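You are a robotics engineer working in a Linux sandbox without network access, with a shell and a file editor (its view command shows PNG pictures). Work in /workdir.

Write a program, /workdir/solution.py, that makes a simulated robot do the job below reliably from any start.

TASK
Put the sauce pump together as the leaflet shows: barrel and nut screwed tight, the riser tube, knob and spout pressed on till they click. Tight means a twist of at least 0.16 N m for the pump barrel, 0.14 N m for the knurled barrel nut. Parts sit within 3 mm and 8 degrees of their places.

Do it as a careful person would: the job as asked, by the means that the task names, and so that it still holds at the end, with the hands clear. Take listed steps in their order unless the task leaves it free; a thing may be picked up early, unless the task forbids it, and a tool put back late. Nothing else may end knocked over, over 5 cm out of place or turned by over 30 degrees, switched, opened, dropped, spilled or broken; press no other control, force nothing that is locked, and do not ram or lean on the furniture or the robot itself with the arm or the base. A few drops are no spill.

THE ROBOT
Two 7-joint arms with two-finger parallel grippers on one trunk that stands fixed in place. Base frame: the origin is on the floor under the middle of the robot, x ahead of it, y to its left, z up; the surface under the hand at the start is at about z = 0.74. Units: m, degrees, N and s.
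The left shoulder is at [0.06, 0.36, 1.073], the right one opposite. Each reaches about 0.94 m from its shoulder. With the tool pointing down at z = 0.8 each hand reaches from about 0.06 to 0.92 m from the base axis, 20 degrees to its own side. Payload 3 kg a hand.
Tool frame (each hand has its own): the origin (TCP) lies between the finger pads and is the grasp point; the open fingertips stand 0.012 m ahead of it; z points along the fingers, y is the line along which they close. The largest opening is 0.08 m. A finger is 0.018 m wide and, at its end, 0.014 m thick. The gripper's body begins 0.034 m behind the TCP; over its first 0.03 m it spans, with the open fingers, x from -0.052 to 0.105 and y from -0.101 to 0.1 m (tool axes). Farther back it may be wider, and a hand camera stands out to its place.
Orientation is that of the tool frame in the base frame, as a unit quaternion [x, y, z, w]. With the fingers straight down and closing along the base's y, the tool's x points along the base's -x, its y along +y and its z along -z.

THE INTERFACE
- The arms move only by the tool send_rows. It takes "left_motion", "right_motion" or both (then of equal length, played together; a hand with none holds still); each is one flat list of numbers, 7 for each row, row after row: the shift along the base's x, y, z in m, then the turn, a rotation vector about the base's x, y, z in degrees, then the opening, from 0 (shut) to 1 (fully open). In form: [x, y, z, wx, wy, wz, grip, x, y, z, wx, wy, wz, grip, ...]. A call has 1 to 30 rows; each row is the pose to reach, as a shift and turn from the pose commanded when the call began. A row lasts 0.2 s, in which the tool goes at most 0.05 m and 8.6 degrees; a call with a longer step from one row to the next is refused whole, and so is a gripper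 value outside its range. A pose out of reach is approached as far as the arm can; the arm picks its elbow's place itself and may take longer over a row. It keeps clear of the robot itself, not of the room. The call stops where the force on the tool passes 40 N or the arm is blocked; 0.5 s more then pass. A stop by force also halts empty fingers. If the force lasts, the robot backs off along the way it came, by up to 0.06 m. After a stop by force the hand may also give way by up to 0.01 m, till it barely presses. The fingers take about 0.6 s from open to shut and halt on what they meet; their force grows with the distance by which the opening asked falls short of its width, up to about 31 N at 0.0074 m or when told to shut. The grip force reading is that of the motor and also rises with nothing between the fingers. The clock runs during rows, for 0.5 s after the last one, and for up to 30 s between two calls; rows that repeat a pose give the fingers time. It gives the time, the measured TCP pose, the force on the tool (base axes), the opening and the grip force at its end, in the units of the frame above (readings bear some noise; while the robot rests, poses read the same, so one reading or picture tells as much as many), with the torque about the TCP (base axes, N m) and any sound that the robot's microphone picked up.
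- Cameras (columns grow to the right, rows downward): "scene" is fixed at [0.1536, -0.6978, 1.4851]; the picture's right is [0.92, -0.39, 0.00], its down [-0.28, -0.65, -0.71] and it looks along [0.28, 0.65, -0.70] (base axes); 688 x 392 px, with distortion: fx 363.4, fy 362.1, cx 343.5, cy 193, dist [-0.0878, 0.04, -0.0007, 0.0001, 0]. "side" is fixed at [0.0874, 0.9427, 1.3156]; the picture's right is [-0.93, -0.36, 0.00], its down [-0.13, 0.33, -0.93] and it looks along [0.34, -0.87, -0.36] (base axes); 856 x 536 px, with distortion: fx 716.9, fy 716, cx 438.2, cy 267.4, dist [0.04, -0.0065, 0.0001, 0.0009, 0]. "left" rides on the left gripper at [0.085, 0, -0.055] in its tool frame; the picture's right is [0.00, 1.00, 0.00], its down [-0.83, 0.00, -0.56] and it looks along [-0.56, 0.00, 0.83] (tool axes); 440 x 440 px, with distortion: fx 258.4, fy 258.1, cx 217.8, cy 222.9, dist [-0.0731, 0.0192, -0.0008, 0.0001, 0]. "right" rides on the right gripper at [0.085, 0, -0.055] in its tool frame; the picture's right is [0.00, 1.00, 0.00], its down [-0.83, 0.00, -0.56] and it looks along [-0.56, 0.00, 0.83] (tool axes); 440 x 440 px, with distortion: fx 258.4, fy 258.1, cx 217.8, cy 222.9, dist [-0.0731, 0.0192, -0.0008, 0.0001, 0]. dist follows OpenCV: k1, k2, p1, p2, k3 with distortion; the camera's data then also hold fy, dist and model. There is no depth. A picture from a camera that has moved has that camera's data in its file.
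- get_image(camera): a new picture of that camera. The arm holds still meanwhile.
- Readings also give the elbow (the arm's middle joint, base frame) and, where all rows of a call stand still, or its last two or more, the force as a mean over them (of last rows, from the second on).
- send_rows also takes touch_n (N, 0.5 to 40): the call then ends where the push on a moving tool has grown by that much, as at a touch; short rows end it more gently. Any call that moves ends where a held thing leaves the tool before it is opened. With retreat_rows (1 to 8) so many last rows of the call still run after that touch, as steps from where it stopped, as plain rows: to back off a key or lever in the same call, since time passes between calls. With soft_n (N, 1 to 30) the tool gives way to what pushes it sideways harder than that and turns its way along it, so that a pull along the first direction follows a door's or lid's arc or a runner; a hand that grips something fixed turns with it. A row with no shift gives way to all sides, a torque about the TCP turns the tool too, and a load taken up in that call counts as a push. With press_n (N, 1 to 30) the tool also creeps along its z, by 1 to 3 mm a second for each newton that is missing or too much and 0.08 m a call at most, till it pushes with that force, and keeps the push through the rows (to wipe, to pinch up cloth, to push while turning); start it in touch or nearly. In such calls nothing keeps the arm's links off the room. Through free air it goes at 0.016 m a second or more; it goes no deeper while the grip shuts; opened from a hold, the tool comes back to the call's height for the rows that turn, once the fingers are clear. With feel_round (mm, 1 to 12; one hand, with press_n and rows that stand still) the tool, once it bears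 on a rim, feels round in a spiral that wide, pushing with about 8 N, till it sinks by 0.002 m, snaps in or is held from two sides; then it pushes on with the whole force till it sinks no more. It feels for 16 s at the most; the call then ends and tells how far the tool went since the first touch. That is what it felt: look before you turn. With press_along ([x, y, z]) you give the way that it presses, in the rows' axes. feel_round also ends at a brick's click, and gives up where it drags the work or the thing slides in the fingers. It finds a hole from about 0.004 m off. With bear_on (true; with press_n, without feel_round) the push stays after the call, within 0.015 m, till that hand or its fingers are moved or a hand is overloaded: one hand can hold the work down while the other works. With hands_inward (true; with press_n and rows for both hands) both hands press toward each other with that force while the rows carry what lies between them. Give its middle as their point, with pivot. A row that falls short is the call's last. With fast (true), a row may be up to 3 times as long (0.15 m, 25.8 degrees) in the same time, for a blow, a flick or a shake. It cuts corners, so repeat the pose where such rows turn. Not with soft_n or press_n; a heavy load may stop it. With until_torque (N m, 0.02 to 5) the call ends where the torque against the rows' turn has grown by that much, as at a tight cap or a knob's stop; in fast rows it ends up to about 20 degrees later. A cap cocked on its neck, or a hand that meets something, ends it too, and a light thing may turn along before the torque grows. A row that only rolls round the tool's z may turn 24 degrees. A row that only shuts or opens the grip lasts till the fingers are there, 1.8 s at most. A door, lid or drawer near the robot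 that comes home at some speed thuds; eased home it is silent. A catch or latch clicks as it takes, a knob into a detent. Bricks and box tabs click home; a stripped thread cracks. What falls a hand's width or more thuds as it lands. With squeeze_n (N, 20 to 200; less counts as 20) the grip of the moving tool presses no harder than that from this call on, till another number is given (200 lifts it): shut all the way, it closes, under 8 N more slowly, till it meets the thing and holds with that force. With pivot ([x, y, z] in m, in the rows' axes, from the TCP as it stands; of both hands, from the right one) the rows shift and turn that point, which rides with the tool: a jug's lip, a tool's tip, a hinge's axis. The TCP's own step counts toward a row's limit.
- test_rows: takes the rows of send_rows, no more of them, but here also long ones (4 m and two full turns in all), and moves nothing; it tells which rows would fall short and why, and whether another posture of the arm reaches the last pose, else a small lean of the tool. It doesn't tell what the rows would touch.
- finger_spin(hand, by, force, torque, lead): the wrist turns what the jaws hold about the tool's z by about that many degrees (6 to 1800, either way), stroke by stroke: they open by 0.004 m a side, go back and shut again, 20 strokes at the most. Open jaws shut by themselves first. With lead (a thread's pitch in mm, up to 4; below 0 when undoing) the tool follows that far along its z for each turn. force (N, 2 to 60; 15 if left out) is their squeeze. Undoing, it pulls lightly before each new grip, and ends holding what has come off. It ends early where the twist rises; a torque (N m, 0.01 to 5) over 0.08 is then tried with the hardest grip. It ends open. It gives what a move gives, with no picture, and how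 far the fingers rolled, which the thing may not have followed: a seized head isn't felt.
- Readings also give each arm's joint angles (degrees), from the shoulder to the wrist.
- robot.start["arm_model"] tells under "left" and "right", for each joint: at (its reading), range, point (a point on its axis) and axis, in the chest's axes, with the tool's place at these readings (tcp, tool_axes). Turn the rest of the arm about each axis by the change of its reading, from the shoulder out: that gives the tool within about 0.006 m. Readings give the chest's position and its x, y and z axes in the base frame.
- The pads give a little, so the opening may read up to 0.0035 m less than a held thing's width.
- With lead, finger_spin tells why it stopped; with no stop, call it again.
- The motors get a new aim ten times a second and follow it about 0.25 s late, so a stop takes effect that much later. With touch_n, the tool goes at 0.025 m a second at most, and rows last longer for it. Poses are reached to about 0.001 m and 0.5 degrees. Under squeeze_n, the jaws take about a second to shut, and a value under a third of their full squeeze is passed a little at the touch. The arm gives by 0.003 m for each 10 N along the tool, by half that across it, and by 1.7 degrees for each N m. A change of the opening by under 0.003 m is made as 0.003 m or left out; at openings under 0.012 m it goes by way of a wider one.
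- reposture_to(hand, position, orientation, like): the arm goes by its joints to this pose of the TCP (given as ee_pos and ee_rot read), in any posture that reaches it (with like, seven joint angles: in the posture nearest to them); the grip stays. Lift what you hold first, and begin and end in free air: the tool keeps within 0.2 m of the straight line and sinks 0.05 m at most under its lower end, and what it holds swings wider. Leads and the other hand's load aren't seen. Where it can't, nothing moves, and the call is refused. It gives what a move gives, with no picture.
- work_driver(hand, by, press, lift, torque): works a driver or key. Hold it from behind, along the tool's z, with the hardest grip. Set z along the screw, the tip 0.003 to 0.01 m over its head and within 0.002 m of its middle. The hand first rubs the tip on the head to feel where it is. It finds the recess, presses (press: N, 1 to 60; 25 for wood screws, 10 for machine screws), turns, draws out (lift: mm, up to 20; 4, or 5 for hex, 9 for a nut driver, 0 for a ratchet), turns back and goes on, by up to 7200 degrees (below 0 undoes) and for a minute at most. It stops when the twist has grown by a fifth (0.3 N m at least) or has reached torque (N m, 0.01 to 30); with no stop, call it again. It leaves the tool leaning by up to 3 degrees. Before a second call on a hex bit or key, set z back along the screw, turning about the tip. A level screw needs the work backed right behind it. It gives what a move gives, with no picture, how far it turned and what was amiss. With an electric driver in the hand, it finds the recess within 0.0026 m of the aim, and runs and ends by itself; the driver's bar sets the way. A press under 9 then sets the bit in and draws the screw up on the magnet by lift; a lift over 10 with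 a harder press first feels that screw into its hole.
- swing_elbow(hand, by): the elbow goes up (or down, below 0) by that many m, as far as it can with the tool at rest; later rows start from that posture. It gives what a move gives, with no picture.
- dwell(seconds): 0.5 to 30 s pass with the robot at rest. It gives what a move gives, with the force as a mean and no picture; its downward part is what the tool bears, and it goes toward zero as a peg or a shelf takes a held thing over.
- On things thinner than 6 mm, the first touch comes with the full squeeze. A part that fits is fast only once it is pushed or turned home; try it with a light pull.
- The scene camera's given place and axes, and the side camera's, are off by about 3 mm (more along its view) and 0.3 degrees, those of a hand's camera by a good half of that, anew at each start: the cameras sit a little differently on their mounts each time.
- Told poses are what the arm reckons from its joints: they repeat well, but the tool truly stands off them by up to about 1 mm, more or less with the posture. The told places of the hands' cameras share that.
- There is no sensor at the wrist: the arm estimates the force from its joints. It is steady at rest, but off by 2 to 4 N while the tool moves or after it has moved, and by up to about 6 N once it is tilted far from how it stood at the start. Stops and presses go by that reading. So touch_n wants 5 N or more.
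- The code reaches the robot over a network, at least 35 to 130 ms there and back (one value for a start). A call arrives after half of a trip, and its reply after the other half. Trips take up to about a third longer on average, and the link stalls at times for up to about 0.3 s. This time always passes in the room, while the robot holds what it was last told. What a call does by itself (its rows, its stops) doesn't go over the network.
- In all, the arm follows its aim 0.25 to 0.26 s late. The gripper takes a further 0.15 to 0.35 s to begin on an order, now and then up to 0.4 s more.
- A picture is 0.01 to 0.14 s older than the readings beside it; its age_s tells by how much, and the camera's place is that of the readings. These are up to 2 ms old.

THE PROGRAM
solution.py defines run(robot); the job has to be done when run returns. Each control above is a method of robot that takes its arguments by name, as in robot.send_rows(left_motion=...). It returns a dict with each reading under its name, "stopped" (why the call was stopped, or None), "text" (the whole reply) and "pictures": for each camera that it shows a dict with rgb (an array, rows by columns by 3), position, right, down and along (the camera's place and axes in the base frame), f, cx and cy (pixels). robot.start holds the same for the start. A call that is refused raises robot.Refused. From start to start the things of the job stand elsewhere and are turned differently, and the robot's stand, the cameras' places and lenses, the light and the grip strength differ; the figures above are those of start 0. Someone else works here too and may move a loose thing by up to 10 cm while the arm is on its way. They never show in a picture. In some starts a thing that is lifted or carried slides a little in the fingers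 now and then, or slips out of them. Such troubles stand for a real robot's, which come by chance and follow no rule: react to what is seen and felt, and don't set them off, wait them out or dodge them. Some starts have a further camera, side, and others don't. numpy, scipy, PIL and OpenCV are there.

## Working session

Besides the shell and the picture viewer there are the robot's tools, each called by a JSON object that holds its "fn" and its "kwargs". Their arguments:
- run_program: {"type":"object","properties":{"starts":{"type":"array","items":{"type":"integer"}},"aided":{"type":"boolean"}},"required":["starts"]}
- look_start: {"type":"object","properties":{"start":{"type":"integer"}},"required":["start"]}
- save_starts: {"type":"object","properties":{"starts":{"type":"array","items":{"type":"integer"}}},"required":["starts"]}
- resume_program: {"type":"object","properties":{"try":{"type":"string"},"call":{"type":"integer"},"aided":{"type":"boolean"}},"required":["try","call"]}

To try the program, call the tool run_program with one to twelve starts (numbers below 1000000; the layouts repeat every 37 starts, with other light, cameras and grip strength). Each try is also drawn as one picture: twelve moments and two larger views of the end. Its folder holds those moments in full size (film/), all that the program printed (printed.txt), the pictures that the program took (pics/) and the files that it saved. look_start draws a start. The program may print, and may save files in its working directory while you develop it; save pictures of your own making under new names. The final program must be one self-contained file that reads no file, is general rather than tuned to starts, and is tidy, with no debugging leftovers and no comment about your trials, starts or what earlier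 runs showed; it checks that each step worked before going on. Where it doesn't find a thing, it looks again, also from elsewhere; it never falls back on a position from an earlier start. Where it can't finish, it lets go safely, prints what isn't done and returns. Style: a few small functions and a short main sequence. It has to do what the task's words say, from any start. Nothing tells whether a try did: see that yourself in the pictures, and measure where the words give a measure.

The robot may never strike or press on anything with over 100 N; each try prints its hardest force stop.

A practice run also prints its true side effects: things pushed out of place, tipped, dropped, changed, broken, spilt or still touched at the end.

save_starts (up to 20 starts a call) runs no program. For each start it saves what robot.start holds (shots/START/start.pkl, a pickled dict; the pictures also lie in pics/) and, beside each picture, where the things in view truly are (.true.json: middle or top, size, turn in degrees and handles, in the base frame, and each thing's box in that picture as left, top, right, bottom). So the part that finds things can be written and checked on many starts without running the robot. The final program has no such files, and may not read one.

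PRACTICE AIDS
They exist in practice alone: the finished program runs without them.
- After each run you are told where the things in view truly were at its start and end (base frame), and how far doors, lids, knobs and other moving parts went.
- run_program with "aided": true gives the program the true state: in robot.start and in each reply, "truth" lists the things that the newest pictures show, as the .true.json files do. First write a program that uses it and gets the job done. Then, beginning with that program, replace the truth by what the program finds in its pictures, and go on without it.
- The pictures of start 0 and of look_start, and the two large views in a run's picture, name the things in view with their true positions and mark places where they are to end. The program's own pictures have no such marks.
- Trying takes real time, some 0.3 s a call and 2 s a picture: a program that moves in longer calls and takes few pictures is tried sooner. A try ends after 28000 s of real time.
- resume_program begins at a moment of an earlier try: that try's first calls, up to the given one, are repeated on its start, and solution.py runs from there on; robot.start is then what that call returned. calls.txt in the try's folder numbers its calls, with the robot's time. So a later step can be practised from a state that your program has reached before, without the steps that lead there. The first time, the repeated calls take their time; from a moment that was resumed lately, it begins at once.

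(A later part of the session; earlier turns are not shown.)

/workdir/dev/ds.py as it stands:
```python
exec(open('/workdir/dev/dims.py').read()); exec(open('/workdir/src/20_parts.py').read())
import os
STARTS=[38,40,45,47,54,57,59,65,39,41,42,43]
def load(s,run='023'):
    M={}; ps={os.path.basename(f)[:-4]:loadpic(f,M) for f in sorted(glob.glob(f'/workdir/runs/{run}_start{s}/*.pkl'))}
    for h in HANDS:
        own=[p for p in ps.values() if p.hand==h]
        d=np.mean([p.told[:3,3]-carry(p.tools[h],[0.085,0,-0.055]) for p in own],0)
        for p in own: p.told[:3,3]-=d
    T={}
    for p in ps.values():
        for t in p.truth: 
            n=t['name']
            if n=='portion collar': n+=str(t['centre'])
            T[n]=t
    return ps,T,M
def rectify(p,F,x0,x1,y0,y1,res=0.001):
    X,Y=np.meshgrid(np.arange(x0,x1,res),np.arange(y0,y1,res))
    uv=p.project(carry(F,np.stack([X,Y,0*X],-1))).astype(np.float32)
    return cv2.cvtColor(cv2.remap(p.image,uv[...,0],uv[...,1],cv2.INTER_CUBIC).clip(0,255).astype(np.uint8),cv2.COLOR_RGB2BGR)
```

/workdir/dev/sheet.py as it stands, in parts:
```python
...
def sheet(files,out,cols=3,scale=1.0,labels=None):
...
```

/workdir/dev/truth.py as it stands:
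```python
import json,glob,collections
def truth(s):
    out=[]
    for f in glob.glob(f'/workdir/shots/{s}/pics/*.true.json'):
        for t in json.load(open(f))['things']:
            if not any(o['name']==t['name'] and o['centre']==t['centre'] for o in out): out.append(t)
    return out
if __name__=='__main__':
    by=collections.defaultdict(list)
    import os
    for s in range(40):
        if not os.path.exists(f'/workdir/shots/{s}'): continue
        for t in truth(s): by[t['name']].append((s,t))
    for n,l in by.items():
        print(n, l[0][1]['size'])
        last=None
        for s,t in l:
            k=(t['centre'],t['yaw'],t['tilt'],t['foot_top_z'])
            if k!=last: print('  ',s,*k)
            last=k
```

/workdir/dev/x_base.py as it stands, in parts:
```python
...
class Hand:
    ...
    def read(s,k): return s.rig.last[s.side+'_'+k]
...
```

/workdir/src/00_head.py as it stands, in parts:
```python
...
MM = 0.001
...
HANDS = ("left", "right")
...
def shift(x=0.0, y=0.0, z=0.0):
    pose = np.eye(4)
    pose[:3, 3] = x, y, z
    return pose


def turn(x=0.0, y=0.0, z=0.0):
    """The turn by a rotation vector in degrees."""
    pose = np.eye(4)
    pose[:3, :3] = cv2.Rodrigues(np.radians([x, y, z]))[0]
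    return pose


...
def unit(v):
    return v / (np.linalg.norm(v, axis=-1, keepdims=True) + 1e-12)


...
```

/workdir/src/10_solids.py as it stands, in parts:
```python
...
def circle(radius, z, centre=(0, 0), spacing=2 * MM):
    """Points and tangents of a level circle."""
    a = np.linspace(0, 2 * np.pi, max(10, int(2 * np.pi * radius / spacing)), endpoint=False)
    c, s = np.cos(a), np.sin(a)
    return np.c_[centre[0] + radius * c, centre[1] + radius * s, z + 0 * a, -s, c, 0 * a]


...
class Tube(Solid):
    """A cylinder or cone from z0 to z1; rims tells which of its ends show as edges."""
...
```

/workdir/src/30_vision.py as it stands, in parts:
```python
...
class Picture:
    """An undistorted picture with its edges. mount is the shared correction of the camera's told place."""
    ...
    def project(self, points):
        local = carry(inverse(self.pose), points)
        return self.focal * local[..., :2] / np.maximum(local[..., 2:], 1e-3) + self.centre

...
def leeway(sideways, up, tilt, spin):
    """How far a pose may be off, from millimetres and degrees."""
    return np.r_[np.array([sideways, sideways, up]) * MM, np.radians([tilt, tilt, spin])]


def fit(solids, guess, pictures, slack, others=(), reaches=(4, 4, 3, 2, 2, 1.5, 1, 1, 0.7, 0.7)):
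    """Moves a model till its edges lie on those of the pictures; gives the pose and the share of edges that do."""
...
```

```bash
cd /workdir && cat >> dev/ds.py <<'E'
def loadc(s):
    off=pickle.load(open('/tmp/fing.pkl','rb'))
    ps,T,M=load(s)
    NOM=shift(0.085,0,-0.055)@turn(y=-34.24)@turn(z=90)
    for h in HANDS:
        M[None,h][:3,3]=-NOM[:3,:3].T@(off[s,h]-np.array([0.6,0,-0.7])*MM)
    return ps,T,M
E
cat > /tmp/b3.py <<'E'
exec(open('/workdir/dev/ds.py').read())
ps,T,M=loadc(38)
t=T['sauce pump leaflet']; print(t)
F=shift(*t['centre'][:2],0.74)@turn(z=t['yaw']+90)@shift(x=-0.0965)
def frame(a,dx): return F@shift(x=dx)@turn(y=a)@np.array([[0,0,-1,0],[-1,0,0,0],[0,1,0,0],[0,0,0,1.]])
def g(p,Fr):
    im=rectify(p,Fr,-0.2,0.2,0.02,0.22,0.002).astype(np.float32).mean(2); im=im-cv2.GaussianBlur(im,(0,0),4); return np.clip(im,-15,15)
best=[]
for a in np.arange(20,42,1.):
    for dx in np.arange(-0.01,0.03,0.002):
        A,B=g(ps['Lw'],frame(a,dx)),g(ps['Rw'],frame(a,dx)); best.append(((A*B).mean(),a,dx))
best.sort(reverse=True); print(best[:5])
_,a,dx=best[0]
ims=[rectify(ps[k],frame(a,dx),-0.23,0.23,-0.02,0.33,0.0005)[::-1].copy() for k in ('Lw','Rw','R0','L0')]
sheet(ims,'/tmp/a.png',2,1.0)
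E
python3 /tmp/b3.py
```

```text
{'name': 'sauce pump leaflet', 'centre': [0.845, -0.162, 0.873], 'size': [0.42, 0.193, 0.265], 'yaw': -90.0, 'tilt': 0, 'foot_top_z': [0.74, 1.005]}
[(np.float32(36.379192), np.float64(30.0), np.float64(-0.004)), (np.float32(35.919136), np.float64(29.0), np.float64(-0.002)), (np.float32(35.02703), np.float64(31.0), np.float64(-0.006)), (np.float32(34.361885), np.float64(31.0), np.float64(-0.004)), (np.float32(34.073917), np.float64(30.0), np.float64(-0.002))]
```

View /tmp/a.png

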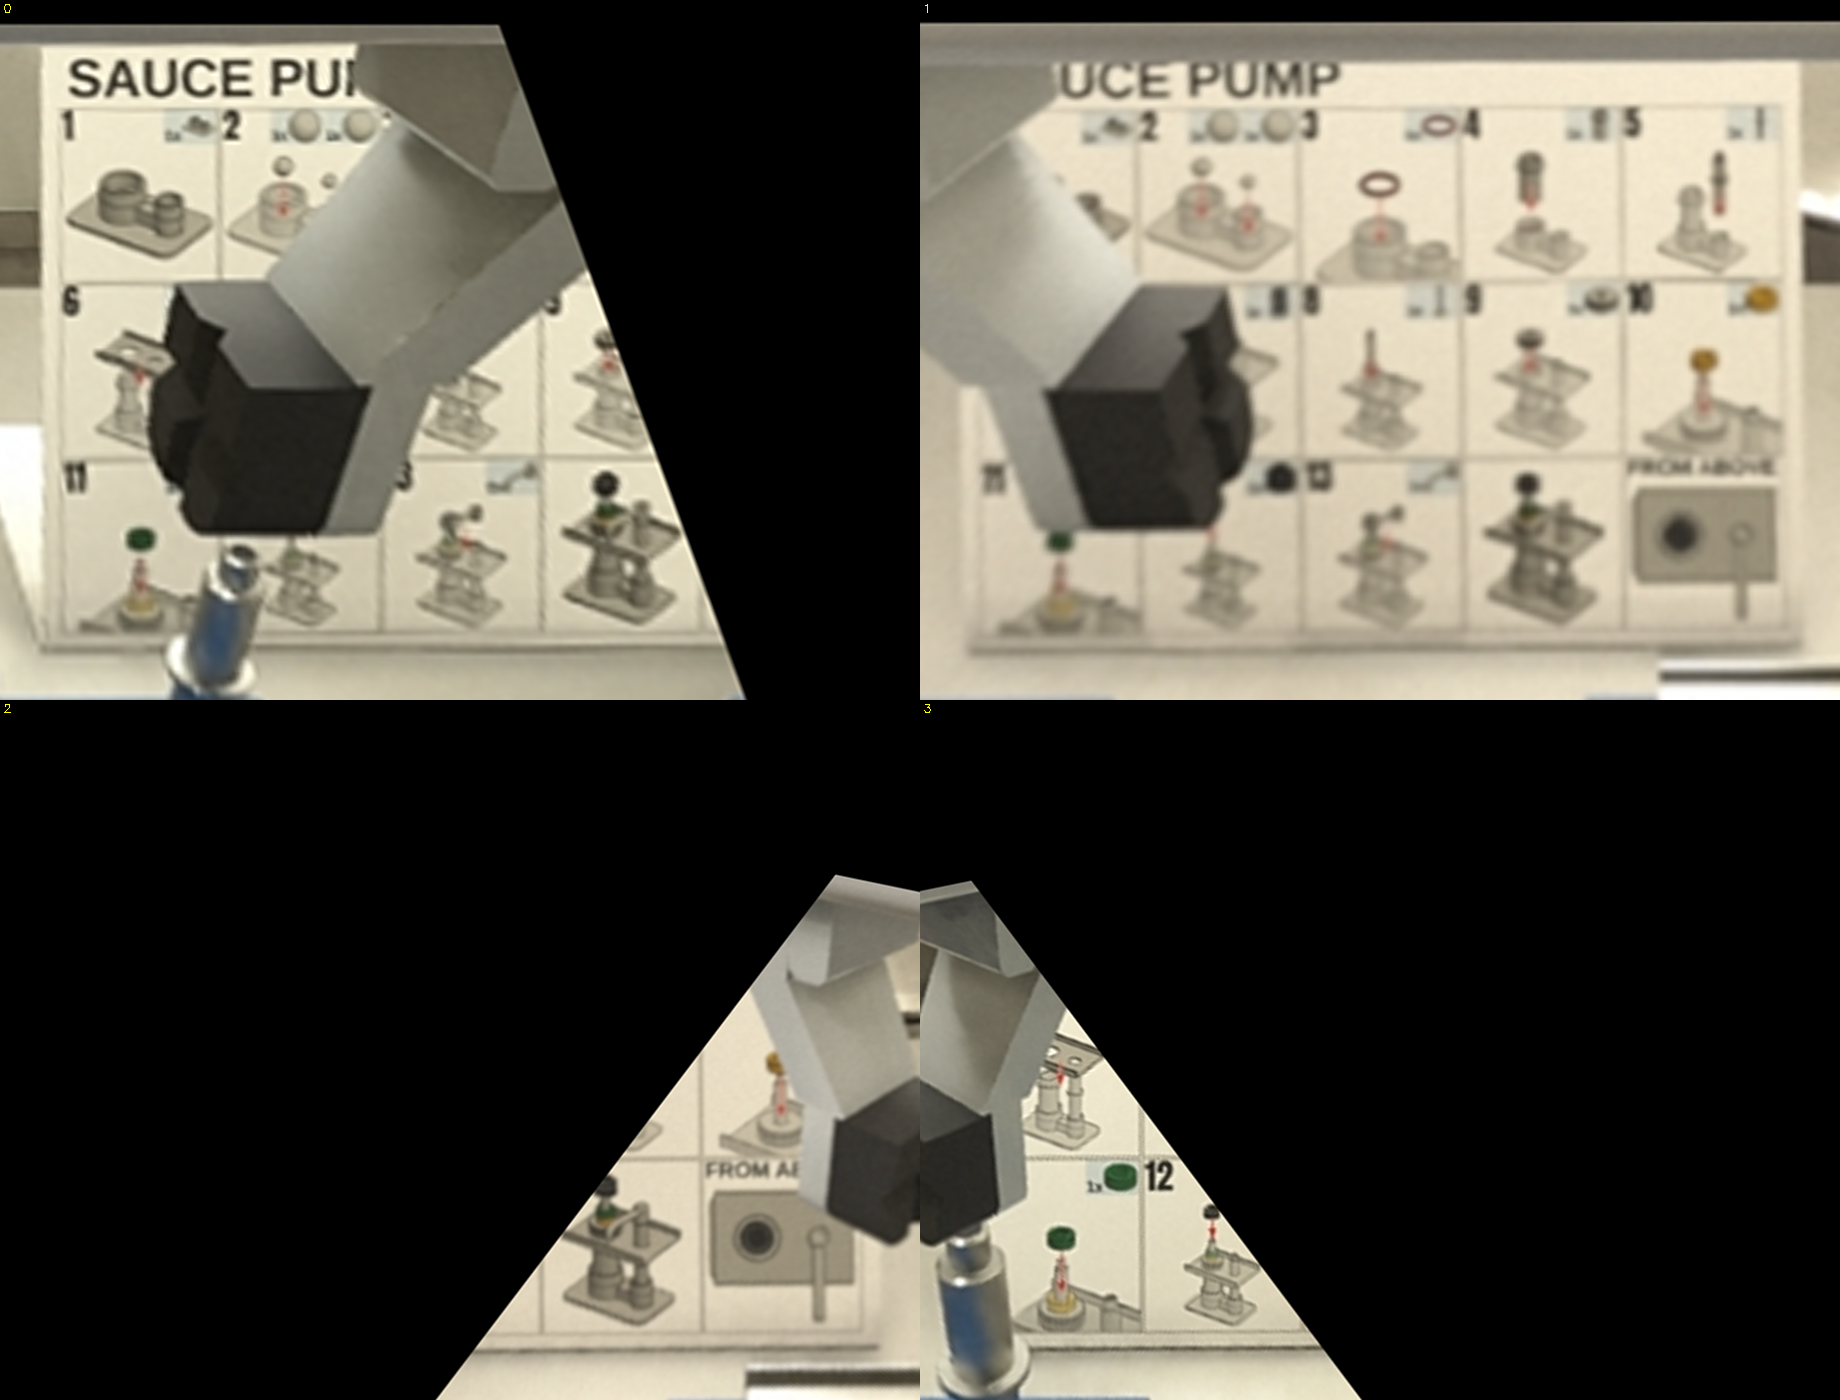

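```bash
cd /workdir && cat > /tmp/b4.py <<'E'
exec(open('/workdir/dev/ds.py').read())
from truth import truth
ims=[]
for s in range(37):
    t=[t for t in truth(s) if 'leaflet' in t['name']]
    if not t: print('none',s); continue
    t=t[0]; st=pickle.load(open(f'shots/{s}/start.pkl','rb'))
    F=shift(*t['centre'][:2],0.74)@turn(z=t['yaw']+90)@shift(x=-0.0965-0.003)@turn(y=30)@np.array([[0,0,-1,0],[-1,0,0,0],[0,1,0,0],[0,0,0,1.]])
    row=[]
    for c in ('scene','right'):
        p=Picture(st['pictures'][c],np.eye(4)); row.append(rectify(p,F,-0.21,0.21,0.0,0.2,0.0014)[::-1].copy())
    ims.append(np.vstack(row))
sheet(ims,'/tmp/a.png',7,0.9)
E
python3 /tmp/b4.py
```

```text
none 0
none 1
none 2
none 3
none 4
none 5
none 6
none 7
none 8
none 9
none 10
none 11
none 12
none 13
none 14
none 15
none 16
none 18
none 19
none 20
none 21
none 22
none 23
none 24
none 25
none 26
none 27
none 30
none 31
none 32
none 34
none 35
none 36
```

View /tmp/a.png

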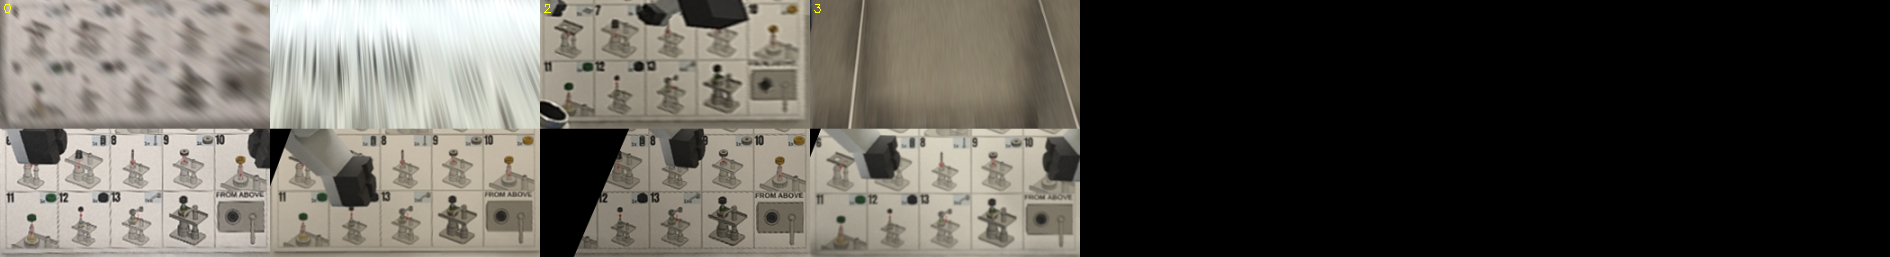

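```bash
cd /workdir && cat > /tmp/b5.py <<'E'
exec(open('/workdir/dev/ds.py').read())
ims=[]
for s in (38,47,57,39):
    ps,T,M=loadc(s); t=T['return spring']; print(t)
    for k in ('spring0','spring1'):
        u,v=ps[k].project(np.array(t['centre'])).astype(int)
        ims.append(cv2.resize(ps[k].image[max(v-55,0):v+55,max(u-55,0):u+55,::-1].astype(np.uint8),(440,440),interpolation=cv2.INTER_CUBIC))
sheet(ims,'/tmp/a.png',4,1)
E
python3 /tmp/b5.py
```

```text
{'name': 'return spring', 'centre': [0.359, 0.147, 0.756], 'size': [0.032, 0.032, 0.055], 'yaw': 87.0, 'tilt': 90, 'foot_top_z': [0.738, 0.774]}
{'name': 'return spring', 'centre': [0.413, 0.136, 0.756], 'size': [0.032, 0.032, 0.055], 'yaw': -84.0, 'tilt': 90, 'foot_top_z': [0.734, 0.778]}
{'name': 'return spring', 'centre': [0.527, 0.374, 0.756], 'size': [0.032, 0.032, 0.055], 'yaw': 178.0, 'tilt': 90, 'foot_top_z': [0.738, 0.774]}
{'name': 'return spring', 'centre': [0.543, 0.243, 0.78], 'size': [0.032, 0.032, 0.055], 'yaw': 89.0, 'tilt': 0, 'foot_top_z': [0.753, 0.808]}
```

View /tmp/a.png

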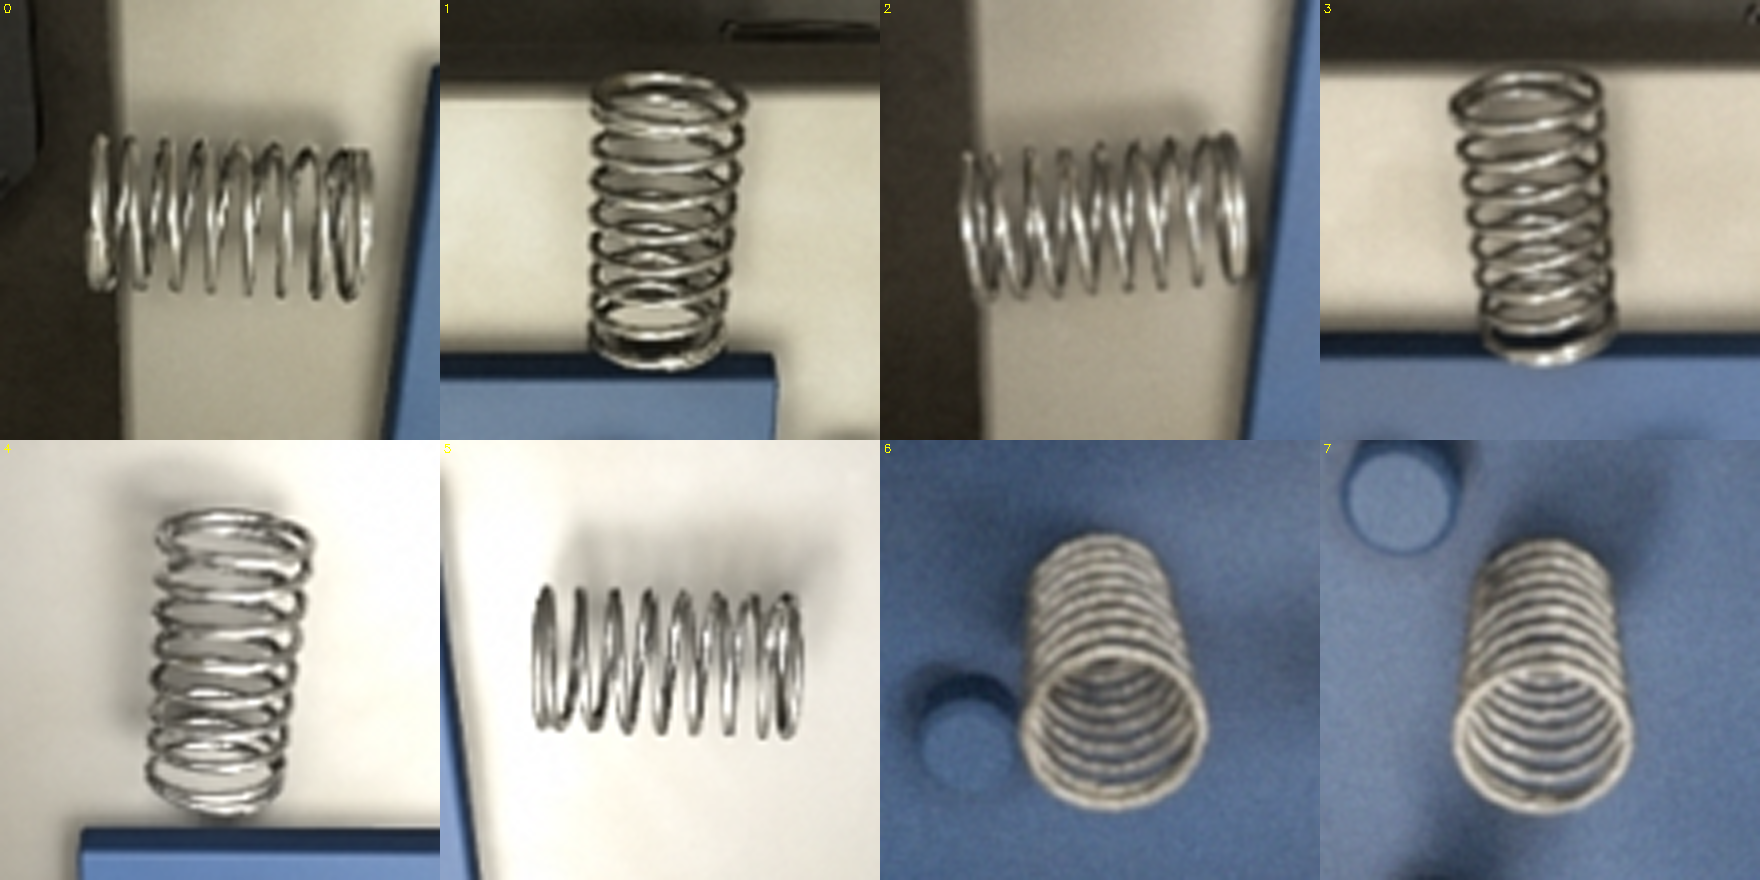

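```bash
cd /workdir && cat > /tmp/b6.py <<'E'
exec(open('/workdir/dev/ds.py').read())
class C2(Coil):
    def __init__(self, radius, wire, height, turns, inset):
        Tube.__init__(self,radius, 0, height)
        self.wire, middle = wire * MM, (radius - wire) * MM
        a = np.linspace(0, 2 * np.pi * turns, 200)
        path = np.c_[middle * np.cos(a), middle * np.sin(a), np.linspace(inset, height - inset, len(a)) * MM]
        e=np.vstack([np.c_[path,unit(np.gradient(path,axis=0))],circle(middle,wire*MM,spacing=0.0031),circle(middle,(height-wire)*MM,spacing=0.0031)])
        self.path,self.tangents=e[:,:3],e[:,3:]
data=[]
for s,ax in ((38,(1,0,0)),(47,(1,0,0)),(57,(0,1,0)),(39,None),(45,None)):
    ps,T,M=loadc(s); t=T['return spring']
    if ax is not None: R=turn(z=t['yaw']-90)@turn(y=90)
    else: R=np.eye(4)
    data.append(([ps['spring0'],ps['spring1']],shift(*t['centre'])@R@shift(z=-0.0275)))
for turns in (-7,6,6.5,7,7.5,8):
  for inset in (1.2,3):
    sol=[C2(16,1.2,55,turns,inset)]
    r=[max((fit(sol,P@turn(z=a),pics,leeway(1.5,1.5,2,20),reaches=(2,1.5,1,0.7)) for a in range(0,360,60)),key=lambda r:r[1]) for pics,P in data]
    print(turns,inset,[round(x[1],2) for x in r])
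E
python3 /tmp/b6.py
```

```text
-7 1.2 [np.float64(0.38), np.float64(0.35), np.float64(0.37), np.float64(0.42), np.float64(0.39)]
-7 3 [np.float64(0.37), np.float64(0.36), np.float64(0.37), np.float64(0.41), np.float64(0.39)]
6 1.2 [np.float64(0.38), np.float64(0.35), np.float64(0.36), np.float64(0.42), np.float64(0.4)]
6 3 [np.float64(0.4), np.float64(0.35), np.float64(0.38), np.float64(0.42), np.float64(0.39)]
6.5 1.2 [np.float64(0.4), np.float64(0.35), np.float64(0.38), np.float64(0.42), np.float64(0.4)]
6.5 3 [np.float64(0.42), np.float64(0.4), np.float64(0.43), np.float64(0.43), np.float64(0.39)]
7 1.2 [np.float64(0.44), np.float64(0.42), np.float64(0.42), np.float64(0.43), np.float64(0.4)]
7 3 [np.float64(0.42), np.float64(0.38), np.float64(0.42), np.float64(0.43), np.float64(0.39)]
7.5 1.2 [np.float64(0.42), np.float64(0.38), np.float64(0.42), np.float64(0.43), np.float64(0.39)]
7.5 3 [np.float64(0.39), np.float64(0.35), np.float64(0.38), np.float64(0.41), np.float64(0.39)]
8 1.2 [np.float64(0.39), np.float64(0.35), np.float64(0.38), np.float64(0.42), np.float64(0.39)]
8 3 [np.float64(0.38), np.float64(0.34), np.float64(0.37), np.float64(0.43), np.float64(0.38)]
```

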